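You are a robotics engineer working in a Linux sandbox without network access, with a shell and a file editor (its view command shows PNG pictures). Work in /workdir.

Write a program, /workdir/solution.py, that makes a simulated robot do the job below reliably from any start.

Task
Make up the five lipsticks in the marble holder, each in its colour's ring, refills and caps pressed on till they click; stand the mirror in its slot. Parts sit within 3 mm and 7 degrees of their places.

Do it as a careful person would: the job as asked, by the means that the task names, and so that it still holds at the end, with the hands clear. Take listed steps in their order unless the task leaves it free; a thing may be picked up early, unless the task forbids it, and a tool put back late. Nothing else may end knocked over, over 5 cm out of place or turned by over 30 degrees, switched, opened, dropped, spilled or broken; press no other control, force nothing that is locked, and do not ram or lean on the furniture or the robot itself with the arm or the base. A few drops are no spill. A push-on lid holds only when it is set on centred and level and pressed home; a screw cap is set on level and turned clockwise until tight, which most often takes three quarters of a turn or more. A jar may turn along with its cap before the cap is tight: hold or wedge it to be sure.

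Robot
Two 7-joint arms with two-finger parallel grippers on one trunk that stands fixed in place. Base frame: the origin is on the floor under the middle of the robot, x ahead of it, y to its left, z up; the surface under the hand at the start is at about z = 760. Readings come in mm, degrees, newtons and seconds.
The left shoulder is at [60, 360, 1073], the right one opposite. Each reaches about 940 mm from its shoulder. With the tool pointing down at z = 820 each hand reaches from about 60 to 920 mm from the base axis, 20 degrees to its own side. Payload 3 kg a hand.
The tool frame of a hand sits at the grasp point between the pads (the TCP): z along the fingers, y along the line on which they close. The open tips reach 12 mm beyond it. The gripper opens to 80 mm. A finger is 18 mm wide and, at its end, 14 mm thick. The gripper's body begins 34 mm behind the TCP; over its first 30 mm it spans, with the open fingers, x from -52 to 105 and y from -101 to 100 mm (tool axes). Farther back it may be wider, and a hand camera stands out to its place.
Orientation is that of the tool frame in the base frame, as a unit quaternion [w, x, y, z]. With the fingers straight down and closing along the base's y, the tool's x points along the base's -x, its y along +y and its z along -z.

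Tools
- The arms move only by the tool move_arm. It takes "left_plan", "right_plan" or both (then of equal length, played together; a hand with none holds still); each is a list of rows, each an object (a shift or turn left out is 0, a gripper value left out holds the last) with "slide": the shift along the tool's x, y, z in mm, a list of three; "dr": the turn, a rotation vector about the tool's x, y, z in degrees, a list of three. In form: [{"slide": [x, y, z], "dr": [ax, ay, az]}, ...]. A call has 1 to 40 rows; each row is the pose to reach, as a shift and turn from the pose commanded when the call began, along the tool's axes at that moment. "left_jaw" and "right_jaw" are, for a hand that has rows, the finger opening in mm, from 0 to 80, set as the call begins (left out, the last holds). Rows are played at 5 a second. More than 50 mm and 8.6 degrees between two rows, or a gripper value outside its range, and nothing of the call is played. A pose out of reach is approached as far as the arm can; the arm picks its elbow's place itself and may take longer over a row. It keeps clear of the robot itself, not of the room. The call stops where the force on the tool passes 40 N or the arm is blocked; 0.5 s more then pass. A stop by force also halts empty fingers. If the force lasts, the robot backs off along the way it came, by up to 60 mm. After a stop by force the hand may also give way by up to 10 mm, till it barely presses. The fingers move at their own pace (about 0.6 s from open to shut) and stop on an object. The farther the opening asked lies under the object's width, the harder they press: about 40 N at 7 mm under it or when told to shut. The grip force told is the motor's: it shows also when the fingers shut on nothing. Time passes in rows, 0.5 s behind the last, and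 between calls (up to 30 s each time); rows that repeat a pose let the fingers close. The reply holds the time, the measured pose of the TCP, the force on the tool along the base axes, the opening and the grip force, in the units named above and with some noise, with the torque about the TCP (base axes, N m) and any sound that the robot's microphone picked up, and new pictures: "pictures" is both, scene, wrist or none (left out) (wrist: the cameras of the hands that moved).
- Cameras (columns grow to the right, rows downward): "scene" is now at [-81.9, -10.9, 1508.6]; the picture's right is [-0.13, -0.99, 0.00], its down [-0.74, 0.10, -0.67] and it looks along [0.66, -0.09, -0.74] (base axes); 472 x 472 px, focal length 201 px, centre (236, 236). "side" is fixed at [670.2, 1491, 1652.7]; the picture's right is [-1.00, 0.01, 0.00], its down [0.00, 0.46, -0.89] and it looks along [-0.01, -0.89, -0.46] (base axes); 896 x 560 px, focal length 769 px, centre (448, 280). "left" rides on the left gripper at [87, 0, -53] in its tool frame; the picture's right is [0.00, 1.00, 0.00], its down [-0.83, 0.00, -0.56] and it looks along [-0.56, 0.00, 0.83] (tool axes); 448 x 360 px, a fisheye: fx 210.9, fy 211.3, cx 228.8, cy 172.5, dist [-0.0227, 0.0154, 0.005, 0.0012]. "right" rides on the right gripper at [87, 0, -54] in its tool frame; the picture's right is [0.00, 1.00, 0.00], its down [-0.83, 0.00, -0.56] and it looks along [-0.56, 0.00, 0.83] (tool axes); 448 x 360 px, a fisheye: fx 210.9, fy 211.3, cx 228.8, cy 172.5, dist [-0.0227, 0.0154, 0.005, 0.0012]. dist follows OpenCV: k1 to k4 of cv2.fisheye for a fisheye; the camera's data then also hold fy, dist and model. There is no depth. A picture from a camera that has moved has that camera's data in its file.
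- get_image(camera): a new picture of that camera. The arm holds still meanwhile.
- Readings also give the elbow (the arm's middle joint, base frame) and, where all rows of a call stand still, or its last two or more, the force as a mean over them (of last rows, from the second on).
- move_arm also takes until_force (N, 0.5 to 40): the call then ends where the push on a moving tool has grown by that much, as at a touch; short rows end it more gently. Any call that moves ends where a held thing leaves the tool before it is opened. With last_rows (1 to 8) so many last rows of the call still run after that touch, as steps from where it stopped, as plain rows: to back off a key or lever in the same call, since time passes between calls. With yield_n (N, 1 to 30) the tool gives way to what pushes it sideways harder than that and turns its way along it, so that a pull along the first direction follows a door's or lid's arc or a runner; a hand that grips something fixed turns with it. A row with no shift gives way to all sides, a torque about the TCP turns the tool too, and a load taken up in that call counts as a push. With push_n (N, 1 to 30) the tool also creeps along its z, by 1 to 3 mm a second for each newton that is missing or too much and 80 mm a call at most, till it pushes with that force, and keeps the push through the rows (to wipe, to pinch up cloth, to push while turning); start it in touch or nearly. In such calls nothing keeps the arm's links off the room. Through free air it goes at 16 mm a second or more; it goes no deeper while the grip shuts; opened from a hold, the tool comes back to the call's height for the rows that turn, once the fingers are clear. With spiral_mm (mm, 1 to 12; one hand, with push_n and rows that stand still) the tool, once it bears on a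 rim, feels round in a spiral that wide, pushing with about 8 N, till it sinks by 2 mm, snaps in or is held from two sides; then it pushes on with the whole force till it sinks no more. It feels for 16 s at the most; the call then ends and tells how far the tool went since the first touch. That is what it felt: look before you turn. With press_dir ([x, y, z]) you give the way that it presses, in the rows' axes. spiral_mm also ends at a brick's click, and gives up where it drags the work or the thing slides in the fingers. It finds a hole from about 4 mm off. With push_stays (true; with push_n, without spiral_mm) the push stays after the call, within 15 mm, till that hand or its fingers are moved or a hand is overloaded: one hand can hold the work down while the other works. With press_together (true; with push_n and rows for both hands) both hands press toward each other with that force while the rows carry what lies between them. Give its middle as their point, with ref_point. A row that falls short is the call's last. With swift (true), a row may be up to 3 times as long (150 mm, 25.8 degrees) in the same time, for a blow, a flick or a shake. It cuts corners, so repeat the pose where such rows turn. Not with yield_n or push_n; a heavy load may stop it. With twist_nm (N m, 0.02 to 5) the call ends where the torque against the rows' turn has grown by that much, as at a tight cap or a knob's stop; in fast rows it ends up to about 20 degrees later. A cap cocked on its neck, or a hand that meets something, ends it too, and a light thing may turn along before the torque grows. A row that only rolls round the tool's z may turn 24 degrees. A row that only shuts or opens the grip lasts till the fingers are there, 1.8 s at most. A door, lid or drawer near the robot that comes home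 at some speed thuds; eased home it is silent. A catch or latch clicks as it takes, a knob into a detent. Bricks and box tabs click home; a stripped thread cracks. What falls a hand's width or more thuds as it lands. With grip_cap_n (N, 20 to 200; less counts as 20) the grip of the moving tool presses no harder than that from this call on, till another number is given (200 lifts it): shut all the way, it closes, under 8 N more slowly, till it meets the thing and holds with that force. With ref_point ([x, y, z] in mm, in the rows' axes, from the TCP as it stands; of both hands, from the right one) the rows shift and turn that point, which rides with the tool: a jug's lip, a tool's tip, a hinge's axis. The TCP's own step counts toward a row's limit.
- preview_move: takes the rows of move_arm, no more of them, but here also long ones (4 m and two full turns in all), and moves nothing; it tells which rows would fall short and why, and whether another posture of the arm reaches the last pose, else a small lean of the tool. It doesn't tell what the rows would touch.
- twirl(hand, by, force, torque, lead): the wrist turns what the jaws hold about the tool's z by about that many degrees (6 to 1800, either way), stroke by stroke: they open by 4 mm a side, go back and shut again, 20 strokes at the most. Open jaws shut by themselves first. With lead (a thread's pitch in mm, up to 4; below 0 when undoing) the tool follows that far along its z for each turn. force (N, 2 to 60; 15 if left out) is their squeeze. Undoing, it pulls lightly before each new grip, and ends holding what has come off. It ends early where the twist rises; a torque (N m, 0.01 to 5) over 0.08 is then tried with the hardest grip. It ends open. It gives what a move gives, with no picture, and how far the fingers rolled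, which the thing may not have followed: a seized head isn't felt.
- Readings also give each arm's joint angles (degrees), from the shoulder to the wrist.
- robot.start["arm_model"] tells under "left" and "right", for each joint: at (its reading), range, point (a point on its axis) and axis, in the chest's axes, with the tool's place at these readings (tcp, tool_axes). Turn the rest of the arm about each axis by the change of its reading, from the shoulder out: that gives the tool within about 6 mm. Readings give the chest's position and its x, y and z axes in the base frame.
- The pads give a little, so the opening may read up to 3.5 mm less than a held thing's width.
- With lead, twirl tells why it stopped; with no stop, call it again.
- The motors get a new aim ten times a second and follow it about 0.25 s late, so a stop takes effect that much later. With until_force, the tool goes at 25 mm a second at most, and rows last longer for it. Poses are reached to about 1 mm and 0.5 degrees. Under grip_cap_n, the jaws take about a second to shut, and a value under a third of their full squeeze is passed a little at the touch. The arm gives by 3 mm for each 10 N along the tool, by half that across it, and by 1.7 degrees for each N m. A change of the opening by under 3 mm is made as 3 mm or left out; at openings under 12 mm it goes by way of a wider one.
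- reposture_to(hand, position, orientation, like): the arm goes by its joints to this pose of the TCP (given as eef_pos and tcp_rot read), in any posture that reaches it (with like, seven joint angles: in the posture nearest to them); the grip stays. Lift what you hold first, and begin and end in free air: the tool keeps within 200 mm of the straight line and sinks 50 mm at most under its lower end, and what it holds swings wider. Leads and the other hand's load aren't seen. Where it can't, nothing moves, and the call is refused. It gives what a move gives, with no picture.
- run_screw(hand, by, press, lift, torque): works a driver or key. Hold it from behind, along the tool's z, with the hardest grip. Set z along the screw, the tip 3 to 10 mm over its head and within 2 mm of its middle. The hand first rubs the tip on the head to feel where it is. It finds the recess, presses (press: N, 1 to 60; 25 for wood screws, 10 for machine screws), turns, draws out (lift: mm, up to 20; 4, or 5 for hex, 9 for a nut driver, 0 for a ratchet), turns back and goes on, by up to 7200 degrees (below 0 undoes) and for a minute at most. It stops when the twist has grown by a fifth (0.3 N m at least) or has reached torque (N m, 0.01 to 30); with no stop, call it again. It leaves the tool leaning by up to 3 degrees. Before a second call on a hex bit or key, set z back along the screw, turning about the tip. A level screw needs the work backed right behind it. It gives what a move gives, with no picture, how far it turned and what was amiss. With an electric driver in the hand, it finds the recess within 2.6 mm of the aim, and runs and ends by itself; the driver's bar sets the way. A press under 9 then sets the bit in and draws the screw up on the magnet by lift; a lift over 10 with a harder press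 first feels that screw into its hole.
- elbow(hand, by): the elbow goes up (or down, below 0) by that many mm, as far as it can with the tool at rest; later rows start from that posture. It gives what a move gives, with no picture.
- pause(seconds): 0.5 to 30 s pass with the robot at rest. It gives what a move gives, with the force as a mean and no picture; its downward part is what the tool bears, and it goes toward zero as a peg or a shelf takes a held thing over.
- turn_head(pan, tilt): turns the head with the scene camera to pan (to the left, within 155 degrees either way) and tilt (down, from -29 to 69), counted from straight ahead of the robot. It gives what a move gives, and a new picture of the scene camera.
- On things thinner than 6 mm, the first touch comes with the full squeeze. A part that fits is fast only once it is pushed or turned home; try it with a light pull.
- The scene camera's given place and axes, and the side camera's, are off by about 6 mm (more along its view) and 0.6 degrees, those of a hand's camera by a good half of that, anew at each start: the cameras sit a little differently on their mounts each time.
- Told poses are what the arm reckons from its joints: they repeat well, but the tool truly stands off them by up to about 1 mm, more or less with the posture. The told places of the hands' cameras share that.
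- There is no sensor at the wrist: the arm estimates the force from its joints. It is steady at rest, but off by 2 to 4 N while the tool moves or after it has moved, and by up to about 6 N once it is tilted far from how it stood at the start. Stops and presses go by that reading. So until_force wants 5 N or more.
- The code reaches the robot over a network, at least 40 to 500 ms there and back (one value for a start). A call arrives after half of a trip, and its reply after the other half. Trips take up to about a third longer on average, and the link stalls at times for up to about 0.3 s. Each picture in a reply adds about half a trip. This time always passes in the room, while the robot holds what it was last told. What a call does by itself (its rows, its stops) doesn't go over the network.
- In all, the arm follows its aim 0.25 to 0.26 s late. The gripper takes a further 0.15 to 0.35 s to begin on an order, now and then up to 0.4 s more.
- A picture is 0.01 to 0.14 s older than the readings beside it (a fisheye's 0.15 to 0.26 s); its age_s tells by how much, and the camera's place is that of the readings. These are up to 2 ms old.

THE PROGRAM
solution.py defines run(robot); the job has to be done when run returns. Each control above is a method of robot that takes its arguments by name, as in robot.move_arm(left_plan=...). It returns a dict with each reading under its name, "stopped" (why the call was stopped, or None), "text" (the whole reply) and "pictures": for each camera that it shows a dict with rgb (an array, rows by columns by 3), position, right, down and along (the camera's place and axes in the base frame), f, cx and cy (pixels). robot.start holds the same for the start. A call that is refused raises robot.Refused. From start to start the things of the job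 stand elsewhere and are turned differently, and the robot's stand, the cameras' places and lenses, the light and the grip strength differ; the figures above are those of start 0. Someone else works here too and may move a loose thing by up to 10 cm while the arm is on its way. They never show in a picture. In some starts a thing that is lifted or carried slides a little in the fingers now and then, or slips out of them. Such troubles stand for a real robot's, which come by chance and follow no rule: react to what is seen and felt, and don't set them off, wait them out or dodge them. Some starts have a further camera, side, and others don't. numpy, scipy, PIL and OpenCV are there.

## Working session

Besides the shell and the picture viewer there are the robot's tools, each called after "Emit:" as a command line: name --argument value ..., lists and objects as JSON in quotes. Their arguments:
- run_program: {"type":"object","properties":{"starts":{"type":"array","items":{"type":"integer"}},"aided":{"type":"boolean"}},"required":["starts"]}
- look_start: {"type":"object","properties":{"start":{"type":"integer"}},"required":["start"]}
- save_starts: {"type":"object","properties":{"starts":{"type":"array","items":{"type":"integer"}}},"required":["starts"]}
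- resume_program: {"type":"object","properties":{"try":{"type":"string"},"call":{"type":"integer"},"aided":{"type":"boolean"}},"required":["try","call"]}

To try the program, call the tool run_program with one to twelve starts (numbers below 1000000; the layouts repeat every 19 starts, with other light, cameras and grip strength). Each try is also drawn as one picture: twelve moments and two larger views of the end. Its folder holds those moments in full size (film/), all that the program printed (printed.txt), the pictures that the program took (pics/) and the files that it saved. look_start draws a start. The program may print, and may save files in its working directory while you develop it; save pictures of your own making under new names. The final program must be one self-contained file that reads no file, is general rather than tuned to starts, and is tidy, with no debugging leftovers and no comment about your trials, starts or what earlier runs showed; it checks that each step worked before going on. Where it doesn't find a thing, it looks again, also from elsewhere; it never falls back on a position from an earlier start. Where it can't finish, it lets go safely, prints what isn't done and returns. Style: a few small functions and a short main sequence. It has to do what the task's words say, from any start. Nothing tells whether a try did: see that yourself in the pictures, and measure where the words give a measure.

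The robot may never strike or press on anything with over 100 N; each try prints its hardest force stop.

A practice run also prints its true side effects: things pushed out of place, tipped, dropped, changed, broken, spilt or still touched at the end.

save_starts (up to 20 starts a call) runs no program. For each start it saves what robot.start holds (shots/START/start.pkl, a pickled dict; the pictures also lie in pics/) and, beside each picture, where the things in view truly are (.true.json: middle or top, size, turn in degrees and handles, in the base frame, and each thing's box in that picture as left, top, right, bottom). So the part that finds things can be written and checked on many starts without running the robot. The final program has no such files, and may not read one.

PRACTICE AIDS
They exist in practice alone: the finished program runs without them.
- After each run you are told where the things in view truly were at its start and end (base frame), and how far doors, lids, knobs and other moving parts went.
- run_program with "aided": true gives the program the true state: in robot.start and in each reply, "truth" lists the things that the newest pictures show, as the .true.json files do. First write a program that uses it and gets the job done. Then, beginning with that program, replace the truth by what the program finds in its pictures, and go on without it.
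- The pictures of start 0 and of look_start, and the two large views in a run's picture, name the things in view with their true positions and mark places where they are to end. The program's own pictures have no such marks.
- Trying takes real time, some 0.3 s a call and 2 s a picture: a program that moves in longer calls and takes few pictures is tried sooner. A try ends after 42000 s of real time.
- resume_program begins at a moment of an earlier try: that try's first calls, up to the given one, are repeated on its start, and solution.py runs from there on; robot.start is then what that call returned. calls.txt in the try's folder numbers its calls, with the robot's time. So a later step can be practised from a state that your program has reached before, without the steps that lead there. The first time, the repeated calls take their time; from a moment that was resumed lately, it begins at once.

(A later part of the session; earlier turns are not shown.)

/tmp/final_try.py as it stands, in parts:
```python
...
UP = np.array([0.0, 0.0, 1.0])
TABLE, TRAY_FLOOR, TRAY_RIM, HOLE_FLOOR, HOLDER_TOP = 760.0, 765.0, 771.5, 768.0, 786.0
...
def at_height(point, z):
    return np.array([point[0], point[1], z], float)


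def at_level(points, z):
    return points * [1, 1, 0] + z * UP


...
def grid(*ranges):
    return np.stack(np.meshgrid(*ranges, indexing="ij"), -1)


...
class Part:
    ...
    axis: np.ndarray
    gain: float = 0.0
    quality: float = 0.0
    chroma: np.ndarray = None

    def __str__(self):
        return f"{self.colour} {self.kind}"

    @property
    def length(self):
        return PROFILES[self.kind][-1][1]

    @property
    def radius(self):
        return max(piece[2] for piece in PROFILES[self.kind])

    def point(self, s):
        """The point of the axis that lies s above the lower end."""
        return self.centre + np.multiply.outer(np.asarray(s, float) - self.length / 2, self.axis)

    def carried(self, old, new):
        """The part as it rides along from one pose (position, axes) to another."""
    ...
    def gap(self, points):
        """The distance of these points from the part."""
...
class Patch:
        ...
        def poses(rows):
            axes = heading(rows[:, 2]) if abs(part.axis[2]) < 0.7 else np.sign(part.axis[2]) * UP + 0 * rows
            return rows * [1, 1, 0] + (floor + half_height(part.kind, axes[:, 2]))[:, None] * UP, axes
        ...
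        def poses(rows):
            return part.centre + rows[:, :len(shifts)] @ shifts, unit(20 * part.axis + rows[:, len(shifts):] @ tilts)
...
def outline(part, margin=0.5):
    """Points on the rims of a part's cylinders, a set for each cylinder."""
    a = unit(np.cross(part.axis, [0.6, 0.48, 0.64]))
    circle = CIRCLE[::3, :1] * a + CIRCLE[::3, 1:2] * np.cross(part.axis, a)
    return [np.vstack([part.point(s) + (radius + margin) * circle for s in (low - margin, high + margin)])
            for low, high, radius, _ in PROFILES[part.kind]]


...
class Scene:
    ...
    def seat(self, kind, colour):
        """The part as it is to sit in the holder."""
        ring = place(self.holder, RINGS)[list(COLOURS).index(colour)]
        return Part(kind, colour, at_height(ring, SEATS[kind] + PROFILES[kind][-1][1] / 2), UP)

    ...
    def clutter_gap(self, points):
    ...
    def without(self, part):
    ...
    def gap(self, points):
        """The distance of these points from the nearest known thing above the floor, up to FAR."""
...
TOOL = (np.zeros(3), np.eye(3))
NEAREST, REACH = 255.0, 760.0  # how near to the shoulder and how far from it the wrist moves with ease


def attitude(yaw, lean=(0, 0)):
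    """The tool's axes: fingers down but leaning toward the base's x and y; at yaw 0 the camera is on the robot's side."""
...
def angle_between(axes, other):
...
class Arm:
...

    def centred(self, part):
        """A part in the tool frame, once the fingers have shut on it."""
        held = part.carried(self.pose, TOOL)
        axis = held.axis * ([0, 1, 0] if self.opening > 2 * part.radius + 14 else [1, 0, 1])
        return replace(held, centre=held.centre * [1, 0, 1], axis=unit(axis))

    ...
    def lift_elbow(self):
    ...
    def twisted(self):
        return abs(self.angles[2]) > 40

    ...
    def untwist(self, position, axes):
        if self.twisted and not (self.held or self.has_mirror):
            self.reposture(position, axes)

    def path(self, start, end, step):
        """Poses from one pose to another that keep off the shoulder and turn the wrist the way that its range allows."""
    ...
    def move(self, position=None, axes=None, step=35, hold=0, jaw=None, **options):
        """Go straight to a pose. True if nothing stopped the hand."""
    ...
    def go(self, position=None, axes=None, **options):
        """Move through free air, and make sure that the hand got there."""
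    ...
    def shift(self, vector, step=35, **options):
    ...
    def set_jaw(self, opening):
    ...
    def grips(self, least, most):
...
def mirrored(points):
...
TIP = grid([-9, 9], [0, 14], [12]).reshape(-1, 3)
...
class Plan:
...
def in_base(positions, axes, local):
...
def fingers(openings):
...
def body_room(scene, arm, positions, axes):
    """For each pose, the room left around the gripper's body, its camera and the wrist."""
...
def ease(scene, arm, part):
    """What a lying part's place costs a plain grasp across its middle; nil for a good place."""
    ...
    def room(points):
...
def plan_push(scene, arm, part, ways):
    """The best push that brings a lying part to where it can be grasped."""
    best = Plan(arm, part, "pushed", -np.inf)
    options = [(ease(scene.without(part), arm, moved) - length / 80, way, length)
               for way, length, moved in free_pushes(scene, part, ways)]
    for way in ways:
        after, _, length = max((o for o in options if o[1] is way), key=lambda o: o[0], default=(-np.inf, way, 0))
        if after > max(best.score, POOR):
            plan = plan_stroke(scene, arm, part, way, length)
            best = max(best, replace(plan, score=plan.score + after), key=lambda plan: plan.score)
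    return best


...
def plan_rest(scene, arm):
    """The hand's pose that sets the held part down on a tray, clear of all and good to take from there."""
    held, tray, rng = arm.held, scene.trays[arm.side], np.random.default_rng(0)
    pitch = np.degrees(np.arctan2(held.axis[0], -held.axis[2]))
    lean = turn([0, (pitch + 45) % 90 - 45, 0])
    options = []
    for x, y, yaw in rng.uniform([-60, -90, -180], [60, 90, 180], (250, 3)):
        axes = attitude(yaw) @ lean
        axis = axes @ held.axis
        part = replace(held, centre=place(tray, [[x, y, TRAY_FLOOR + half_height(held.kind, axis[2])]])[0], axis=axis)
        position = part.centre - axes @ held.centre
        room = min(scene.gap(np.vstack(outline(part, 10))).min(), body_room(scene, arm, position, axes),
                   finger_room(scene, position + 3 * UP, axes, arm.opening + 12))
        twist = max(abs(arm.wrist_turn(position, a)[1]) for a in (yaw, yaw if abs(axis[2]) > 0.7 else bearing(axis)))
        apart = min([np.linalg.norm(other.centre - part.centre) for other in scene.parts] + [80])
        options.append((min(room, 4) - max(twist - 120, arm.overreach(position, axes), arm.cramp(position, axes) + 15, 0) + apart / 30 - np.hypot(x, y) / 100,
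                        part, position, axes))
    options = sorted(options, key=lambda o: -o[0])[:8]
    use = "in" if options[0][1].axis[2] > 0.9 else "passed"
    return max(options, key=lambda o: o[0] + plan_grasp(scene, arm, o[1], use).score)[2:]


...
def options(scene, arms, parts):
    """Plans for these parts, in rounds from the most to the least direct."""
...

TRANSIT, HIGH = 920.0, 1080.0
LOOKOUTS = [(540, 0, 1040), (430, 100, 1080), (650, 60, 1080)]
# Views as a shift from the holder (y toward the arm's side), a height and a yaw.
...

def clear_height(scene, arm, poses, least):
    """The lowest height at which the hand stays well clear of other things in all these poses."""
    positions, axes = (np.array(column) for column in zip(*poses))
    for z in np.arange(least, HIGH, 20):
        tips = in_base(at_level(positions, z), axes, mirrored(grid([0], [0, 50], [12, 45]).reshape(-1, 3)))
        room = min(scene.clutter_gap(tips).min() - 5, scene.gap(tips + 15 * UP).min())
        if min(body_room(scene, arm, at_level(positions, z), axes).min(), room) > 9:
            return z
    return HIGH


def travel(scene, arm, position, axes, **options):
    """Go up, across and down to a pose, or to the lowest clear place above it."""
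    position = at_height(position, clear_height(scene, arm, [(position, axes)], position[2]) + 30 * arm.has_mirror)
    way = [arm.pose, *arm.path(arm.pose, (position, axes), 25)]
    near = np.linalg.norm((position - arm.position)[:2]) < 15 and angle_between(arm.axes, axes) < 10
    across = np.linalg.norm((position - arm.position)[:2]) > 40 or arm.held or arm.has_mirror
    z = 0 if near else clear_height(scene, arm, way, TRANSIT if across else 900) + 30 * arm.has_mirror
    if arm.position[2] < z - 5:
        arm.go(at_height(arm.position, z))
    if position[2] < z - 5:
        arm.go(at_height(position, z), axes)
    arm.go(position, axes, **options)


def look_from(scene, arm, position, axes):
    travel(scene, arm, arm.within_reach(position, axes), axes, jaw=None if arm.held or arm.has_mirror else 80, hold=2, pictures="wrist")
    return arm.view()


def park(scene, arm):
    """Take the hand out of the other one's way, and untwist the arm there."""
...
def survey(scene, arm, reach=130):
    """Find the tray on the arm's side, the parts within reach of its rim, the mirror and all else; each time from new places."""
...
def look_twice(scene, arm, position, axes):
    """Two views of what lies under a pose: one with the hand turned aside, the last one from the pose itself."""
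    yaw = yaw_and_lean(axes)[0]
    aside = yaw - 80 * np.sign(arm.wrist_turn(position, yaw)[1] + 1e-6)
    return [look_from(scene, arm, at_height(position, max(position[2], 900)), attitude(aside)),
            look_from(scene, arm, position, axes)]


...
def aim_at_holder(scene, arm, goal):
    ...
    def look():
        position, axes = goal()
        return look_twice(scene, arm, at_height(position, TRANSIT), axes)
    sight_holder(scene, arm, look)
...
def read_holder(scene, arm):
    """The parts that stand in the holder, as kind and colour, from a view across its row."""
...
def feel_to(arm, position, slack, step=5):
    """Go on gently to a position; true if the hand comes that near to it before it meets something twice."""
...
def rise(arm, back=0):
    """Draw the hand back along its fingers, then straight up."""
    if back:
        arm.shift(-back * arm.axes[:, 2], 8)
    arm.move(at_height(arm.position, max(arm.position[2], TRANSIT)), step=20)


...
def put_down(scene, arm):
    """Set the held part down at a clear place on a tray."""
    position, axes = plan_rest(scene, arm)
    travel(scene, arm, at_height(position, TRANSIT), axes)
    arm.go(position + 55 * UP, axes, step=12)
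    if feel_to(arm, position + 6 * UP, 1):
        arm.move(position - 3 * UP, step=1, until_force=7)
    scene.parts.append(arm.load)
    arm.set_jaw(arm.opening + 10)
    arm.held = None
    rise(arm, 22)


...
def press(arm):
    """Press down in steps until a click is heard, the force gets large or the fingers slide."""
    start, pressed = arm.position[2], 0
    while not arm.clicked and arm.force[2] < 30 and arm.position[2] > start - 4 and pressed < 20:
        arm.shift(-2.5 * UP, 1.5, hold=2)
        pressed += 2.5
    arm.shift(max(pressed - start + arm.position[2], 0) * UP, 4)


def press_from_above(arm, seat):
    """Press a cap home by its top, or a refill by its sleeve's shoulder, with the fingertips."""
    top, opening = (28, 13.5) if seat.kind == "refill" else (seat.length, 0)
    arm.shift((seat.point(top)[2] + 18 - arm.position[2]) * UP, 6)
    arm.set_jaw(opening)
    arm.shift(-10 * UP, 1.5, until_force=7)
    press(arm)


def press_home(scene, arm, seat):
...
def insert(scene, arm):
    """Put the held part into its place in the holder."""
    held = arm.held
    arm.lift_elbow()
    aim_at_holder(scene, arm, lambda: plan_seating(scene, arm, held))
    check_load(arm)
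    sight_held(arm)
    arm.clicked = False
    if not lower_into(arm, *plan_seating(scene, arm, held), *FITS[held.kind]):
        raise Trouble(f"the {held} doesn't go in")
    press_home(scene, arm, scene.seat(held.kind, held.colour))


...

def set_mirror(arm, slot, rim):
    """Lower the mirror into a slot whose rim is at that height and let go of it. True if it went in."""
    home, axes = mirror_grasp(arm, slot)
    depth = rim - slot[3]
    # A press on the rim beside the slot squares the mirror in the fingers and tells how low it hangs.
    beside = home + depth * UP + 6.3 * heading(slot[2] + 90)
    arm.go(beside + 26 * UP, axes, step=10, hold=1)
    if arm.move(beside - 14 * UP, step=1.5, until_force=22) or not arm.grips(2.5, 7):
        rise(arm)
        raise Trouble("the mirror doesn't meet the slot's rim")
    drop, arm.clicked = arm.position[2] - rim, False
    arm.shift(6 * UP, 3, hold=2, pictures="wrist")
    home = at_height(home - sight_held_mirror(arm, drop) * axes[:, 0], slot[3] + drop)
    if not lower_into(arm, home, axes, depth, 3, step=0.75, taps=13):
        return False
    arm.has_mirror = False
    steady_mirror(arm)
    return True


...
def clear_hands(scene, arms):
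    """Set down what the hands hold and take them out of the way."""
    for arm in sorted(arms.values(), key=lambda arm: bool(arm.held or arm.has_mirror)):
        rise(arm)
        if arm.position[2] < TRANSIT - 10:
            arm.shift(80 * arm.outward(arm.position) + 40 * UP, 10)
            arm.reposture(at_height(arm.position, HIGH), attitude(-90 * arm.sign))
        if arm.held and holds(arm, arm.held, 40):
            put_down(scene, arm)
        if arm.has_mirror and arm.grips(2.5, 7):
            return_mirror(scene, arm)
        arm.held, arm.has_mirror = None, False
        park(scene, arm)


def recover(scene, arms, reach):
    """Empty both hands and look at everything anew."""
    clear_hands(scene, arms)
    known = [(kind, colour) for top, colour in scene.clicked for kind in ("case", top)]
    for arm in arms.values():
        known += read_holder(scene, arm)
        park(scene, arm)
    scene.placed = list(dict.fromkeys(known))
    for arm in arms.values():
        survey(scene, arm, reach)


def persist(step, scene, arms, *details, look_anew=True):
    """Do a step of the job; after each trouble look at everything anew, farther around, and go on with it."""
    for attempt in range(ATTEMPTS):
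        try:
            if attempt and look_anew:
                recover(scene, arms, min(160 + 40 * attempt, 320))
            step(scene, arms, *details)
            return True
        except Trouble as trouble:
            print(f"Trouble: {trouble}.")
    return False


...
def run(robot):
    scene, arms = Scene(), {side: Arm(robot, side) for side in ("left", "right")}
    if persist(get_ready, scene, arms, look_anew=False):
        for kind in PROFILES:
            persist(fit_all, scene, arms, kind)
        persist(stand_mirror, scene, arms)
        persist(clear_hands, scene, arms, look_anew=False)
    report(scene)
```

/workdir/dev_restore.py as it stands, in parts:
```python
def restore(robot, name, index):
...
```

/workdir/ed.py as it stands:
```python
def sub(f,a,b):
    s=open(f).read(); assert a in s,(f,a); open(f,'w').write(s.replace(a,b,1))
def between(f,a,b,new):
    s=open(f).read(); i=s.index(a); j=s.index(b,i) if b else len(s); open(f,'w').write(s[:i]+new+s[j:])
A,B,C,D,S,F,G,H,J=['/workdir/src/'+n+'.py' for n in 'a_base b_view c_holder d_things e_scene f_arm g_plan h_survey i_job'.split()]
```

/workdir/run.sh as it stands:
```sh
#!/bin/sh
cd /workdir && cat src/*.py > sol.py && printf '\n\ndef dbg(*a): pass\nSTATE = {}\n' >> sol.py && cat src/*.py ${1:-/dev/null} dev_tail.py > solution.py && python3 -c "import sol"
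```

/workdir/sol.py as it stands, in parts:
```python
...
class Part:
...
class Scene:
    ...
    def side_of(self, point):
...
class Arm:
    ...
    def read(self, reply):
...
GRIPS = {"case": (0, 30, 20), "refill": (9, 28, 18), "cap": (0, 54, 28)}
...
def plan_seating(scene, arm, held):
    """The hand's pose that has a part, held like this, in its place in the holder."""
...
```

```bash
cd /workdir && python3 - <<'EOF'
from ed import *
# carrying low
sub(F, """NEAREST, REACH = 255.0, 760.0  # how near to the shoulder and how far from it the wrist moves with ease
""", """NEAREST, REACH = 255.0, 760.0  # how near to the shoulder and how far from it the wrist moves with ease
CARRY, TRANSIT, HIGH = 870.0, 920.0, 1080.0
""")
sub(H, "TRANSIT, HIGH = 920.0, 1080.0\n", "")
sub(F, '''    def centred(self, part):''', '''    @property
    def transit(self):
        """The least height for crossing the table; a part is carried low, so that it can't fall far."""
        return CARRY if self.held else TRANSIT

    def centred(self, part):''')
between(H, "def clear_height(", "def look_from(", '''def clear_height(scene, arm, poses, least):
    """The lowest height at which the hand and its load stay well clear of other things in all these poses."""
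    positions, axes = (np.array(column) for column in zip(*poses))
    below = mirrored(grid([0], [0, 25, 50], [12, 45]).reshape(-1, 3))
    load = np.vstack([TIP, *(outline(arm.held) if arm.held else [])])
    for z in np.arange(least, HIGH, 10):
        raised = at_level(positions, z)
        tips = in_base(raised, axes, below)
        rooms = (scene.clutter_gap(tips) - 5, scene.gap(tips + 15 * UP), scene.gap(in_base(raised, axes, load)),
                 body_room(scene, arm, raised, axes))
        if min(room.min() for room in rooms) > 9:
            return z
    return HIGH


def travel(scene, arm, position, axes, **options):
    """Go up, across and down to a pose, or to the lowest clear place above it."""
    position = at_height(position, clear_height(scene, arm, [(position, axes)], position[2]) + 30 * arm.has_mirror)
    way = [arm.pose, *arm.path(arm.pose, (position, axes), 15)]
    near = np.linalg.norm((position - arm.position)[:2]) < 15 and angle_between(arm.axes, axes) < 10
    across = np.linalg.norm((position - arm.position)[:2]) > 40 or arm.held or arm.has_mirror
    z = 0 if near else clear_height(scene, arm, way, arm.transit if across else 900) + 30 * arm.has_mirror
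    if arm.position[2] < z - 5:
        arm.go(at_height(arm.position, z))
    if position[2] < z - 5:
        arm.go(at_height(position, z), axes)
    arm.go(position, axes, **options)


''')
sub(H, "at_height(position, max(position[2], 900)), attitude(aside)", "at_height(position, max(position[2], arm.transit - 20)), attitude(aside)")
sub(H, "        return look_twice(scene, arm, at_height(position, TRANSIT), axes)", "        return look_twice(scene, arm, at_height(position, arm.transit), axes)")
sub(J, "max(arm.position[2], TRANSIT)), step=20)", "max(arm.position[2], arm.transit)), step=20)")
sub(J, """    travel(scene, arm, at_height(position, TRANSIT), axes)
    arm.go(position + 55 * UP""", """    travel(scene, arm, at_height(position, CARRY), axes)
    arm.go(position + 55 * UP""")
sub(J, "        if arm.position[2] < TRANSIT - 10:", "        if arm.position[2] < arm.transit - 10:")
# untwisting with a load
sub(F, """        if self.twisted and not (self.held or self.has_mirror):
            self.reposture""", """        if self.twisted:
            self.reposture""")
sub(J, """    held = arm.held
    arm.lift_elbow()
""", """    held = arm.held
    if abs(arm.angles[2]) > 2 * TWISTED:
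        park(scene, arm)
    arm.lift_elbow()
""")
sub(F, "return abs(self.angles[2]) > 40", "return abs(self.angles[2]) > TWISTED")
sub(F, "CARRY, TRANSIT, HIGH =", "TWISTED = 40.0  # the turn of the upper arm from which on the elbow is out of its usual place\nCARRY, TRANSIT, HIGH =")
# pressing
sub(J, "arm.position[2] > start - 4 and pressed < 20:", "arm.position[2] > start - 4 and pressed < 25:")
sub(J, """    arm.shift(-10 * UP, 1.5, until_force=7)
    press(arm)
""", """    arm.shift(-10 * UP, 1.5, until_force=7)
    press(arm)
    arm.set_jaw(2 * seat.radius + 9)
""")
# the mirror's press on the rim
sub(J, '''def set_mirror(arm, slot, rim):''', '''def bear_down(arm, position, force):
    """Press down toward a position with up to this force and ease off. True if the hand met something."""
    if not arm.move(position, step=1.5, until_force=force):
        return True
    short = arm.position[2] - position[2]
    arm.shift(short * UP, 4)
    return short > 4


def set_mirror(arm, slot, rim):''')
sub(J, "    if arm.move(beside - 14 * UP, step=1.5, until_force=22) or not arm.grips(2.5, 7):", "    if not (bear_down(arm, beside - 14 * UP, 22) and arm.grips(2.5, 7)):")
# recovery and the end
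between(J, "def recover(", "def persist(", '''def let_go(arm):
    """Lower what the hand still holds till it rests on something, and open the fingers."""
    if arm.held or arm.has_mirror:
        with contextlib.suppress(Trouble):
            feel_to(arm, at_height(arm.position, TABLE), 0)
            arm.set_jaw(arm.opening + 10)
            arm.held, arm.has_mirror = None, False
            rise(arm)


def recover(scene, arms, reach):
    """Empty both hands and look at everything anew."""
    clear_hands(scene, arms)
    seen = []
    for arm in arms.values():
        seen += read_holder(scene, arm)
        park(scene, arm)
    scene.clicked = [(kind, colour) for kind, colour in scene.clicked if ("case", colour) in seen]
    scene.placed = list(dict.fromkeys(seen + scene.clicked))
    for arm in arms.values():
        survey(scene, arm, reach)


''')
sub(J, """        persist(clear_hands, scene, arms, look_anew=False)
""", """        persist(clear_hands, scene, arms, look_anew=False)
    for arm in arms.values():
        let_go(arm)
""")
# names that shadowed others
sub(G, """    options = [(ease(scene.without(part), arm, moved) - length / 80, way, length)
               for way""", """    pushes = [(ease(scene.without(part), arm, moved) - length / 80, way, length)
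              for way""")
sub(G, "max((o for o in options if o[1] is way)", "max((o for o in pushes if o[1] is way)")
sub(G, "    options = []\n    for x, y, yaw", "    rests = []\n    for x, y, yaw")
sub(G, "        options.append((min(room, 4)", "        rests.append((min(room, 4)")
sub(G, """    options = sorted(options, key=lambda o: -o[0])[:8]
    use = "in" if options[0][1].axis[2] > 0.9 else "passed"
    return max(options, key""", """    rests = sorted(rests, key=lambda o: -o[0])[:8]
    use = "in" if rests[0][1].axis[2] > 0.9 else "passed"
    return max(rests, key""")
EOF
./run.sh && python3 final.py /tmp/final_try.py; grep -n "TRANSIT" src/*.py; cat dev_restore.py; grep -A8 "_jaw': 13.5" runs/027_start{59,64,67}/log.txt | grep -o "start[0-9]*.*w [0-9.]* [0-9.]*" | sed 's/.log.txt//' | cut -c1-110
```

```text
1988 lines
src/f_arm.py:8:CARRY, TRANSIT, HIGH = 870.0, 920.0, 1080.0
src/f_arm.py:65:        return CARRY if self.held else TRANSIT
src/h_survey.py:165:        return [look_from(scene, arm, at_height(scene.holder, TRANSIT) - 30 * heading(yaw), attitude(yaw))]
src/h_survey.py:190:    views = look_twice(scene, arm, at_height(position, TRANSIT), axes)
src/i_job.py:301:    travel(scene, arm, at_height(position, TRANSIT), axes)


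def restore(robot, name, index):
    import pickle
    state = pickle.load(open(f'/workdir/runs/{name}/dump.pkl', 'rb'))['state']
    scene, arms = Scene(), {side: Arm(robot, side) for side in ("left", "right")}
    vars(scene).update(state['scenes'][index])
    scene.parts = [Part(**p) for p in scene.parts]
    scene.mirror = np.array([*scene.mirror[:3], 765, 0])
    scene.heights = scene.heights.astype(float)
    scene.clutter = gaps_around(TABLE + np.where(scene.heights > 150, 285, scene.heights))
    for side, arm in arms.items():
        arm.eye.mount, arm.eye.white = state[side]
    return scene, arms
start59:  #279  t649.9 r 5 [550.6, 44.4, 845.1] F [0.3, -1.0, -1.6] w 13.2 0.0
start59-  #280  t652.0 r 7 [550.6, 44.6, 840.1] F [1.1, -1.4, 0.9] w 13.2 0.0 q [  48   34   -9  108    8   39
start59-  #281  t653.4 r 4 [550.6, 44.7, 839.9] F [0.8, -1.4, 4.3] w 13.2 0.1
start59-  #282  t654.8 r 4 [550.9, 44.9, 839.7] F [1.1, -1.5, 8.4] w 13.2 0.6
start59-  #283  t656.2 r 4 [551.4, 45.1, 839.2] F [0.6, -1.8, 11.8] w 13.2 0.1
start59-  #284  t657.7 r 4 [551.8, 44.9, 839.0] F [0.4, -2.0, 15.5] w 13.2 0.1
start59-  #285  t659.1 r 4 [551.9, 45.4, 838.3] F [-0.1, -3.4, 19.4] w 13.4 0.2
start59-  #286  t660.3 r 3 [550.6, 44.4, 838.8] F [0.9, 0.8, 1.1] w 13.4 0.9
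start59:  #344  t802.9 r 5 [465.5, 68.4, 845.2] F [1.4, -2.0, -3.5] w 13.2 0.1
start59-  #345  t804.6 r 7 [465.6, 68.9, 841.5] F [1.4, -0.9, 0.8] w 13.2 0.4 q [ 163  -64 -108  113  -71   65
start59-  #346  t806.1 r 4 [465.7, 68.8, 841.1] F [-0.3, -0.1, 3.5] w 13.4 0.9
start59-  #347  t807.6 r 4 [465.9, 68.8, 840.7] F [-0.1, -1.5, 7.5] w 13.6 1.0
start59-  #348  t809.0 r 4 [466.1, 68.9, 840.3] F [-0.3, -1.1, 13.9] w 13.9 1.5
start59-  #349  t810.4 r 4 [466.3, 69.0, 839.4] F [-0.5, -1.4, 16.8] w 13.9 2.2
start59-  #350  t811.4 r 2 [465.6, 68.6, 840.2] F [0.9, -0.4, 2.4] w 13.6 0.7
start59-  #351  t812.9 r 4 [465.8, 68.4, 918.9] F [1.7, 0.5, -1.9] w 13.2 0.0
start64:  #333  t779.9 r 5 [445.5, -3.7, 845.0] F [1.3, 0.2, 1.6] w 13.2 0.1
start64-  #334  t782.1 r 7 [445.6, -2.7, 840.7] F [0.5, -0.6, 2.8] w 13.2 0.0 q [ 41  19   1 132  -2  29 -51] 
start64-  #335  t783.6 r 4 [445.8, -3.6, 840.2] F [1.3, 0.0, 6.3] w 13.2 0.2
start64-  #336  t785.1 r 4 [446.0, -2.5, 839.9] F [0.0, -0.8, 9.8] w 13.4 0.7
start64-  #337  t786.5 r 4 [446.3, -2.4, 839.7] F [-1.0, -0.7, 14.5] w 13.7 1.5
start64-  #338  t788.0 r 4 [446.1, -2.4, 838.6] F [-2.4, 1.0, 17.8] w 13.7 1.4
start64-  #339  t789.1 r 2 [445.7, -3.2, 839.2] F [-0.6, 1.4, 3.6] w 13.2 0.0
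start64-  #340  t790.8 r 5 [445.8, -4.1, 918.5] F [0.6, -2.0, 0.4] w 13.2 0.0
start67:  #441  t1096.0 l 5 [506.0, -100.5, 845.2] F [0.3, 0.0, -1.2] w 13.4 0.2
start67-  #442  t1098.1 l 7 [506.5, -100.5, 840.9] F [1.3, -1.1, 1.2] w 13.4 0.2 q [ 62  35 -17 106  14  41 -6
start67-  #443  t1099.5 l 4 [506.2, -101.1, 840.5] F [1.0, 0.4, 4.6] w 13.7 0.3
start67-  #444  t1100.9 l 4 [506.2, -101.0, 840.2] F [0.7, 0.5, 8.5] w 13.7 0.8
start67-  #445  t1102.4 l 4 [506.7, -101.4, 840.0] F [0.2, 0.3, 12.4] w 13.7 1.4
start67-  #446  t1103.8 l 4 [507.2, -102.2, 839.6] F [-0.1, 1.3, 16.4] w 14.0 1.4
start67-  #447  t1105.8 l 4 [507.1, -101.8, 838.9] F [-2.0, 1.4, 20.4] w 12.9 8.3
start67-  #448  t1107.5 l 3 [505.8, -100.0, 839.5] F [1.2, -0.5, 2.7] w 14.8 0.1
```

```bash
cd /workdir && export OMP_NUM_THREADS=1 OPENBLAS_NUM_THREADS=1 && cat > t_clear.py <<'EOF'
import pickle,time,types,numpy as np
import sol; from sol import *
exec(open('dev_restore.py').read())
start=pickle.load(open(sorted(__import__('glob').glob('shots/*/start.pkl'))[0],'rb'))
robot=types.SimpleNamespace(start=start)
for name,idx in (('027_start60',5),('027_start66',8),('027_start66',15),('027_start65',16)):
    scene,arms=restore(robot,name,idx)
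    print(name,idx,len(scene.placed))
    for p in scene.parts[:]:
        if p.axis[2]<0.9 and idx<6: continue
        arm=arms[scene.side_of(p.centre)]
        s=scene.without(p)
        arm.held=Part(p.kind,p.colour,(GRIPS[p.kind][2]+12-p.length/2)*UP,-UP)
        pos,ax=plan_seating(s,arm,arm.held)
        t=time.time()
        way=arm.path((at_height(p.centre,870),attitude(0)),(at_height(pos,870),ax),15)
        print('  ',p,p.centre.round(),'cross',clear_height(s,arm,way,arm.transit),'view',clear_height(s,arm,[(pos,ax)],arm.transit),'%.2fs'%(time.time()-t))
        arm.held=None
EOF
python3 t_clear.py
```

```text
027_start60 5 4
   purple case [ 464. -518.  785.] cross 1030.0 view 870.0 0.08s
027_start66 8 7
   brown cap [777. 278. 776.] cross 900.0 view 870.0 0.03s
   orange cap [696. 263. 776.] cross 890.0 view 870.0 0.02s
   pink refill [606. 241. 768.] cross 890.0 view 870.0 0.02s
   red cap [614. 384. 771.] cross 900.0 view 900.0 0.04s
   pink cap [ 673. -250.  776.] cross 900.0 view 870.0 0.02s
   orange refill [ 611. -425.  768.] cross 890.0 view 870.0 0.02s
   purple cap [ 669. -312.  776.] cross 900.0 view 900.0 0.03s
   brown refill [757. 205. 773.] cross 890.0 view 870.0 0.02s
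027_start66 15 11
   brown cap [777. 278. 776.] cross 900.0 view 900.0 0.04s
   orange cap [696. 263. 776.] cross 910.0 view 900.0 0.05s
   pink cap [ 673. -250.  776.] cross 900.0 view 900.0 0.04s
   purple cap [ 670. -312.  776.] cross 900.0 view 900.0 0.04s
027_start65 16 11
   orange cap [486. 138. 776.] cross 900.0 view 900.0 0.04s
   brown cap [562. 327. 771.] cross 900.0 view 900.0 0.04s
   pink cap [ 462. -523.  776.] cross 1030.0 view 900.0 0.12s
   purple cap [ 459. -325.  776.] cross 900.0 view 900.0 0.04s
```

```bash
cd /workdir && cat > t_carry.py <<'EOF'
import glob,re,sys,numpy as np,collections
H=collections.defaultdict(list)
for f in sorted(sum((glob.glob(f'runs/{r}_start*/log.txt') for r in sys.argv[1:]),[])):
    L=open(f).read().split('\n'); cur=None; on=False
    for l in L:
        if l.startswith('=='): cur=l.split(); on=False; top=0; done=False
        if cur and len(cur)>4 and l.startswith('  #') and not done:
            m=re.search(r' ([lr]) \d+ \[([^\]]*)\]',l)
            if not m or m.group(1)!=cur[4][0]: continue
            z=float(m.group(2).split(',')[2]); w=re.search(r' w ([\d.]+) ([\d.]+)',l)
            if float(w.group(2))>8 and float(w.group(1))>5: on=True; top=max(top,z)
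            elif on: H[cur[3]].append(top); done=True
for k,v in H.items(): print(k,len(v),np.percentile(v,[10,50,75,90,97,100]).round())
EOF
python3 t_carry.py 026 027
```

```text
in 86 [ 920.  921.  921.  922. 1020. 1041.]
passed 139 [ 926.  928.  929.  930.  940. 1021.]
moved 70 [ 920.  920.  921. 1020. 1040. 1041.]
```

```bash
cd /workdir && ./run.sh
```

```text
(no output)
```

Emit:
run_program --starts '[85,84,72,73,74,75,89]'

```text
start 85: the program ran to its end; ended at 2000 s after 844 calls; force stops 0; side effects: none; picture: runs/028_start85/film.png
truly, at the start (base frame, mm): lipstick holder middle [688.0, -59.0, 773.0], turned -78.0 degrees; red lipstick case middle [764.0, 102.0, 780.0], turned 42.0 degrees; pink lipstick case middle [722.0, -311.0, 785.0], turned -1.0 degrees; orange lipstick case middle [695.0, 208.0, 785.0], turned 60.0 degrees; purple lipstick case middle [660.0, -457.0, 785.0], turned -62.0 degrees; brown lipstick case middle [789.0, 322.0, 785.0], turned -33.0 degrees; two-sided mirror middle [773.0, -349.0, 807.0], turned -89.0 degrees; red lipstick refill middle [694.0, -388.0, 773.0], turned 52.0 degrees; pink lipstick refill middle [605.0, 242.0, 768.0], turned 154.0 degrees; orange lipstick refill middle [610.0, -426.0, 768.0], turned 70.0 degrees; purple lipstick refill middle [678.0, 313.0, 773.0], turned -73.0 degrees; brown lipstick refill middle [818.0, 116.0, 768.0], turned 3.0 degrees; red lipstick cap middle [613.0, 384.0, 771.0], turned 86.0 degrees; pink lipstick cap middle [674.0, -250.0, 776.0], turned -18.0 degrees; orange lipstick cap middle [696.0, 264.0, 776.0], turned 9.0 degrees; purple lipstick cap middle [669.0, -313.0, 776.0], turned -116.0 degrees
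truly, at the end (base frame, mm): lipstick holder middle [688.0, -59.0, 773.0], turned -78.0 degrees; red lipstick case middle [659.0, 25.0, 788.0], turned -21.0 degrees; pink lipstick case middle [668.0, -18.0, 788.0], turned -67.0 degrees; orange lipstick case middle [678.0, -60.0, 788.0], turned -12.0 degrees; purple lipstick case middle [687.0, -104.0, 788.0], turned 134.0 degrees; brown lipstick case middle [697.0, -147.0, 788.0], turned -128.0 degrees; two-sided mirror middle [718.0, -53.0, 810.0], turned -78.0 degrees; red lipstick refill middle [659.0, 25.0, 822.0], turned 25.0 degrees; pink lipstick refill middle [668.0, -18.0, 822.0], turned -150.0 degrees; orange lipstick refill middle [678.0, -60.0, 822.0], turned -155.0 degrees; purple lipstick refill middle [687.0, -104.0, 822.0], turned 173.0 degrees; brown lipstick refill middle [697.0, -147.0, 822.0], turned -154.0 degrees; red lipstick cap middle [659.0, 25.0, 825.0], turned 160.0 degrees; pink lipstick cap middle [668.0, -18.0, 825.0], turned -165.0 degrees; orange lipstick cap middle [678.0, -60.0, 825.0], turned -172.0 degrees; purple lipstick cap middle [687.0, -104.0, 825.0], turned 63.0 degrees
Trouble: the fingers missed the red refill.
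The five lipsticks are made up and the mirror is in its slot.

start 84: the program ran to its end; ended at 1766 s after 778 calls; force stops 0; side effects: none; picture: runs/028_start84/film.png
truly, at the start (base frame, mm): lipstick holder middle [485.0, -89.0, 773.0], turned 98.0 degrees; red lipstick case middle [493.0, 326.0, 780.0], turned -133.0 degrees; pink lipstick case middle [546.0, -529.0, 785.0], turned 29.0 degrees; orange lipstick case middle [389.0, 146.0, 785.0], turned -35.0 degrees; purple lipstick case middle [486.0, -406.0, 785.0], turned 89.0 degrees; brown lipstick case middle [389.0, 228.0, 785.0], turned 172.0 degrees; two-sided mirror middle [529.0, -423.0, 807.0], turned -91.0 degrees; red lipstick refill middle [489.0, -443.0, 773.0], turned -22.0 degrees; pink lipstick refill middle [414.0, 276.0, 773.0], turned -35.0 degrees; orange lipstick refill middle [357.0, -524.0, 768.0], turned 83.0 degrees; purple lipstick refill middle [517.0, 82.0, 788.0], turned -47.0 degrees; brown lipstick refill middle [448.0, 131.0, 773.0], turned 31.0 degrees; red lipstick cap middle [436.0, 76.0, 776.0], turned -97.0 degrees; pink lipstick cap middle [459.0, -523.0, 776.0], turned 171.0 degrees; orange lipstick cap middle [486.0, 139.0, 776.0], turned 57.0 degrees; purple lipstick cap middle [458.0, -325.0, 776.0], turned -154.0 degrees
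truly, at the end (base frame, mm): lipstick holder middle [485.0, -89.0, 773.0], turned 98.0 degrees; red lipstick case middle [508.0, -174.0, 788.0], turned 154.0 degrees; pink lipstick case middle [501.0, -130.0, 788.0], turned -132.0 degrees; orange lipstick case middle [495.0, -87.0, 788.0], turned 12.0 degrees; purple lipstick case middle [488.0, -44.0, 788.0], turned 20.0 degrees; brown lipstick case middle [482.0, 0.0, 788.0], turned -139.0 degrees; two-sided mirror middle [455.0, -93.0, 810.0], turned -82.0 degrees; red lipstick refill middle [508.0, -174.0, 822.0], turned 177.0 degrees; pink lipstick refill middle [501.0, -130.0, 822.0], turned -175.0 degrees; orange lipstick refill middle [495.0, -87.0, 822.0], turned 164.0 degrees; purple lipstick refill middle [488.0, -44.0, 822.0], turned -14.0 degrees; brown lipstick refill middle [482.0, 0.0, 822.0], turned -110.0 degrees; red lipstick cap middle [508.0, -174.0, 825.0], turned 121.0 degrees; pink lipstick cap middle [501.0, -130.0, 825.0], turned -149.0 degrees; orange lipstick cap middle [495.0, -87.0, 825.0], turned -170.0 degrees; purple lipstick cap middle [488.0, -44.0, 825.0], turned -176.0 degrees
The five lipsticks are made up and the mirror is in its slot.

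start 72: the program ran to its end; ended at 2199 s after 903 calls; force stops 0; side effects: none; picture: runs/028_start72/film.png
truly, at the start (base frame, mm): lipstick holder middle [431.0, -7.0, 773.0], turned 82.0 degrees; red lipstick case middle [345.0, 125.0, 771.0], turned 178.0 degrees; pink lipstick case middle [402.0, -334.0, 785.0], turned 0.0 degrees; orange lipstick case middle [432.0, 291.0, 785.0], turned 91.0 degrees; purple lipstick case middle [487.0, -196.0, 785.0], turned -101.0 degrees; brown lipstick case middle [371.0, 384.0, 785.0], turned -178.0 degrees; two-sided mirror middle [464.0, -297.0, 807.0], turned -94.0 degrees; red lipstick refill middle [441.0, -371.0, 773.0], turned 22.0 degrees; pink lipstick refill middle [319.0, 433.0, 768.0], turned 94.0 degrees; orange lipstick refill middle [429.0, -247.0, 773.0], turned 161.0 degrees; purple lipstick refill middle [391.0, 362.0, 773.0], turned 0.0 degrees; brown lipstick refill middle [367.0, 247.0, 773.0], turned 39.0 degrees; red lipstick cap middle [445.0, 342.0, 776.0], turned 146.0 degrees; pink lipstick cap middle [356.0, -339.0, 776.0], turned -65.0 degrees; orange lipstick cap middle [511.0, 204.0, 771.0], turned -11.0 degrees; purple lipstick cap middle [469.0, -384.0, 776.0], turned 66.0 degrees
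truly, at the end (base frame, mm): lipstick holder middle [431.0, -7.0, 773.0], turned 82.0 degrees; red lipstick case middle [429.0, -95.0, 788.0], turned -64.0 degrees; pink lipstick case middle [436.0, -53.0, 788.0], turned -87.0 degrees; orange lipstick case middle [441.0, -8.0, 788.0], turned 4.0 degrees; purple lipstick case middle [374.0, 287.0, 776.0], turned 13.0 degrees; brown lipstick case middle [453.0, 79.0, 788.0], turned 116.0 degrees; two-sided mirror middle [401.0, -3.0, 810.0], turned -98.0 degrees; red lipstick refill middle [429.0, -95.0, 822.0], turned -63.0 degrees; pink lipstick refill middle [436.0, -53.0, 822.0], turned -159.0 degrees; orange lipstick refill middle [441.0, -8.0, 822.0], turned -174.0 degrees; purple lipstick refill middle [381.0, 254.0, 776.0], turned -167.0 degrees; brown lipstick refill middle [454.0, 79.0, 822.0], turned -176.0 degrees; red lipstick cap middle [429.0, -95.0, 825.0], turned 170.0 degrees; pink lipstick cap middle [436.0, -53.0, 825.0], turned -65.0 degrees; orange lipstick cap middle [441.0, -8.0, 825.0], turned 141.0 degrees; purple lipstick cap middle [382.0, 251.0, 776.0], turned -167.0 degrees
Trouble: the red refill isn't where it was.
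Trouble: the red refill isn't where it was.
Trouble: the purple cap doesn't show in the holder.
Trouble: there is no room for the fingers at the pink cap.
Not done: the purple case isn't in; the purple refill isn't in; the purple cap isn't in.

start 73: the program ran to its end; ended at 1818 s after 793 calls; force stops 0; side effects: none; picture: runs/028_start73/film.png
truly, at the start (base frame, mm): lipstick holder middle [569.0, -15.0, 773.0], turned -79.0 degrees; red lipstick case middle [463.0, 349.0, 780.0], turned 17.0 degrees; pink lipstick case middle [589.0, -297.0, 785.0], turned 104.0 degrees; orange lipstick case middle [454.0, 429.0, 771.0], turned -90.0 degrees; purple lipstick case middle [436.0, -372.0, 771.0], turned -87.0 degrees; brown lipstick case middle [610.0, 166.0, 780.0], turned -75.0 degrees; two-sided mirror middle [618.0, -330.0, 807.0], turned -90.0 degrees; red lipstick refill middle [642.0, -446.0, 788.0], turned 137.0 degrees; pink lipstick refill middle [605.0, 329.0, 773.0], turned 116.0 degrees; orange lipstick refill middle [461.0, -225.0, 768.0], turned -179.0 degrees; purple lipstick refill middle [619.0, 417.0, 773.0], turned -37.0 degrees; brown lipstick refill middle [527.0, 377.0, 773.0], turned -170.0 degrees; red lipstick cap middle [657.0, 414.0, 776.0], turned -95.0 degrees; pink lipstick cap middle [545.0, -418.0, 776.0], turned 48.0 degrees; orange lipstick cap middle [639.0, 271.0, 776.0], turned -168.0 degrees; purple lipstick cap middle [580.0, -228.0, 776.0], turned 166.0 degrees
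truly, at the end (base frame, mm): lipstick holder middle [569.0, -15.0, 773.0], turned -79.0 degrees; red lipstick case middle [542.0, 69.0, 788.0], turned -51.0 degrees; pink lipstick case middle [550.0, 26.0, 788.0], turned 29.0 degrees; orange lipstick case middle [558.0, -16.0, 788.0], turned 23.0 degrees; purple lipstick case middle [566.0, -60.0, 788.0], turned 179.0 degrees; brown lipstick case middle [575.0, -103.0, 788.0], turned -135.0 degrees; two-sided mirror middle [599.0, -10.0, 810.0], turned -79.0 degrees; red lipstick refill middle [542.0, 69.0, 822.0], turned -3.0 degrees; pink lipstick refill middle [550.0, 26.0, 822.0], turned -167.0 degrees; orange lipstick refill middle [558.0, -16.0, 822.0], turned 180.0 degrees; purple lipstick refill middle [566.0, -60.0, 822.0], turned 179.0 degrees; brown lipstick refill middle [575.0, -103.0, 822.0], turned -136.0 degrees; red lipstick cap middle [542.0, 69.0, 825.0], turned -165.0 degrees; pink lipstick cap middle [550.0, 26.0, 825.0], turned -170.0 degrees; orange lipstick cap middle [558.0, -16.0, 825.0], turned -170.0 degrees; purple lipstick cap middle [566.0, -60.0, 825.0], turned -170.0 degrees
The five lipsticks are made up and the mirror is in its slot.

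start 74: the program ran to its end; ended at 1911 s after 840 calls; force stops 0; side effects: none; picture: runs/028_start74/film.png
truly, at the start (base frame, mm): lipstick holder middle [463.0, -116.0, 773.0], turned 59.0 degrees; red lipstick case middle [511.0, 327.0, 780.0], turned 2.0 degrees; pink lipstick case middle [453.0, -522.0, 785.0], turned 125.0 degrees; orange lipstick case middle [499.0, 218.0, 785.0], turned 62.0 degrees; purple lipstick case middle [541.0, -490.0, 785.0], turned 90.0 degrees; brown lipstick case middle [557.0, 203.0, 780.0], turned -10.0 degrees; two-sided mirror middle [528.0, -418.0, 807.0], turned -85.0 degrees; red lipstick refill middle [527.0, -329.0, 773.0], turned 105.0 degrees; pink lipstick refill middle [566.0, 311.0, 768.0], turned 173.0 degrees; orange lipstick refill middle [528.0, -522.0, 773.0], turned 139.0 degrees; purple lipstick refill middle [374.0, 323.0, 768.0], turned -163.0 degrees; brown lipstick refill middle [480.0, 157.0, 773.0], turned 30.0 degrees; red lipstick cap middle [482.0, 102.0, 776.0], turned 83.0 degrees; pink lipstick cap middle [473.0, -379.0, 776.0], turned -122.0 degrees; orange lipstick cap middle [519.0, 83.0, 776.0], turned 88.0 degrees; purple lipstick cap middle [359.0, -375.0, 771.0], turned -103.0 degrees
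truly, at the end (base frame, mm): lipstick holder middle [463.0, -116.0, 773.0], turned 59.0 degrees; red lipstick case middle [427.0, -197.0, 788.0], turned -109.0 degrees; pink lipstick case middle [449.0, -159.0, 788.0], turned -85.0 degrees; orange lipstick case middle [472.0, -122.0, 788.0], turned -45.0 degrees; purple lipstick case middle [494.0, -84.0, 788.0], turned -103.0 degrees; brown lipstick case middle [518.0, -46.0, 788.0], turned -118.0 degrees; two-sided mirror middle [437.0, -101.0, 810.0], turned -121.0 degrees; red lipstick refill middle [427.0, -197.0, 822.0], turned -41.0 degrees; pink lipstick refill middle [449.0, -159.0, 822.0], turned 160.0 degrees; orange lipstick refill middle [472.0, -122.0, 822.0], turned 141.0 degrees; purple lipstick refill middle [494.0, -84.0, 822.0], turned -155.0 degrees; brown lipstick refill middle [518.0, -46.0, 822.0], turned 162.0 degrees; red lipstick cap middle [427.0, -197.0, 825.0], turned 150.0 degrees; pink lipstick cap middle [449.0, -159.0, 825.0], turned 150.0 degrees; orange lipstick cap middle [472.0, -122.0, 825.0], turned 147.0 degrees; purple lipstick cap middle [494.0, -84.0, 825.0], turned -30.0 degrees
Trouble: the fingers missed the purple cap.
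The five lipsticks are made up and the mirror is in its slot.

start 75: the program ran to its end; ended at 1833 s after 713 calls; force stops 0; side effects: none; picture: runs/028_start75/film.png
truly, at the start (base frame, mm): lipstick holder middle [477.0, -112.0, 773.0], turned 101.0 degrees; red lipstick case middle [394.0, 256.0, 785.0], turned 139.0 degrees; pink lipstick case middle [390.0, -327.0, 785.0], turned -39.0 degrees; orange lipstick case middle [411.0, 198.0, 785.0], turned 50.0 degrees; purple lipstick case middle [358.0, -493.0, 780.0], turned 6.0 degrees; brown lipstick case middle [356.0, 52.0, 780.0], turned -32.0 degrees; two-sided mirror middle [518.0, -430.0, 807.0], turned -90.0 degrees; red lipstick refill middle [566.0, -368.0, 768.0], turned 180.0 degrees; pink lipstick refill middle [532.0, 299.0, 773.0], turned -123.0 degrees; orange lipstick refill middle [471.0, -392.0, 773.0], turned -53.0 degrees; purple lipstick refill middle [526.0, 132.0, 773.0], turned -166.0 degrees; brown lipstick refill middle [342.0, 261.0, 768.0], turned -127.0 degrees; red lipstick cap middle [462.0, 43.0, 771.0], turned -166.0 degrees; pink lipstick cap middle [526.0, -353.0, 776.0], turned 120.0 degrees; orange lipstick cap middle [482.0, 321.0, 776.0], turned -8.0 degrees; purple lipstick cap middle [445.0, -473.0, 776.0], turned -25.0 degrees
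truly, at the end (base frame, mm): lipstick holder middle [477.0, -112.0, 773.0], turned 101.0 degrees; red lipstick case middle [502.0, -196.0, 788.0], turned 134.0 degrees; pink lipstick case middle [494.0, -153.0, 788.0], turned 19.0 degrees; orange lipstick case middle [486.0, -110.0, 788.0], turned -23.0 degrees; purple lipstick case middle [479.0, -68.0, 788.0], turned 134.0 degrees; brown lipstick case middle [470.0, -24.0, 788.0], turned 37.0 degrees; two-sided mirror middle [446.0, -118.0, 810.0], turned -80.0 degrees; red lipstick refill middle [502.0, -196.0, 822.0], turned -178.0 degrees; pink lipstick refill middle [494.0, -153.0, 822.0], turned -180.0 degrees; orange lipstick refill middle [486.0, -110.0, 822.0], turned 179.0 degrees; purple lipstick refill middle [479.0, -68.0, 822.0], turned -179.0 degrees; brown lipstick refill middle [470.0, -24.0, 822.0], turned -157.0 degrees; red lipstick cap middle [502.0, -196.0, 825.0], turned -170.0 degrees; pink lipstick cap middle [494.0, -153.0, 825.0], turned -171.0 degrees; orange lipstick cap middle [486.0, -110.0, 825.0], turned -166.0 degrees; purple lipstick cap middle [479.0, -68.0, 825.0], turned -170.0 degrees
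The five lipsticks are made up and the mirror is in its slot.

start 89: the program ran to its end; ended at 2394 s after 872 calls; force stops 0; side effects: none; picture: runs/028_start89/film.png
truly, at the start (base frame, mm): lipstick holder middle [449.0, 65.0, 773.0], turned -11.0 degrees; red lipstick case middle [451.0, 313.0, 785.0], turned -46.0 degrees; pink lipstick case middle [388.0, -248.0, 785.0], turned 114.0 degrees; orange lipstick case middle [408.0, 249.0, 785.0], turned 150.0 degrees; purple lipstick case middle [442.0, -242.0, 785.0], turned 155.0 degrees; brown lipstick case middle [447.0, 360.0, 785.0], turned 78.0 degrees; two-sided mirror middle [504.0, -303.0, 807.0], turned -95.0 degrees; red lipstick refill middle [480.0, -412.0, 773.0], turned -115.0 degrees; pink lipstick refill middle [352.0, 316.0, 768.0], turned 168.0 degrees; orange lipstick refill middle [574.0, -323.0, 768.0], turned 32.0 degrees; purple lipstick refill middle [568.0, 416.0, 768.0], turned -67.0 degrees; brown lipstick refill middle [361.0, 236.0, 768.0], turned 97.0 degrees; red lipstick cap middle [518.0, 370.0, 792.0], turned -90.0 degrees; pink lipstick cap middle [437.0, -371.0, 776.0], turned -105.0 degrees; orange lipstick cap middle [472.0, 269.0, 776.0], turned -10.0 degrees; purple lipstick cap middle [502.0, -210.0, 776.0], turned -145.0 degrees
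truly, at the end (base frame, mm): lipstick holder middle [449.0, 65.0, 773.0], turned -11.0 degrees; red lipstick case middle [361.0, 73.0, 788.0], turned 68.0 degrees; pink lipstick case middle [404.0, 65.0, 788.0], turned -106.0 degrees; orange lipstick case middle [447.0, 56.0, 788.0], turned 146.0 degrees; purple lipstick case middle [490.0, 47.0, 788.0], turned -45.0 degrees; brown lipstick case middle [534.0, 38.0, 788.0], turned 114.0 degrees; two-sided mirror middle [456.0, 95.0, 810.0], turned -12.0 degrees; red lipstick refill middle [361.0, 73.0, 822.0], turned -87.0 degrees; pink lipstick refill middle [404.0, 65.0, 822.0], turned -23.0 degrees; orange lipstick refill middle [447.0, 56.0, 822.0], turned -113.0 degrees; purple lipstick refill middle [490.0, 47.0, 822.0], turned -90.0 degrees; brown lipstick refill middle [534.0, 38.0, 822.0], turned 159.0 degrees; red lipstick cap middle [361.0, 73.0, 825.0], turned -51.0 degrees; pink lipstick cap middle [404.0, 65.0, 825.0], turned 80.0 degrees; orange lipstick cap middle [447.0, 56.0, 825.0], turned -100.0 degrees; purple lipstick cap middle [490.0, 47.0, 825.0], turned -129.0 degrees
Trouble: there is no room for the fingers at the red refill.
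The five lipsticks are made up and the mirror is in its slot.
```

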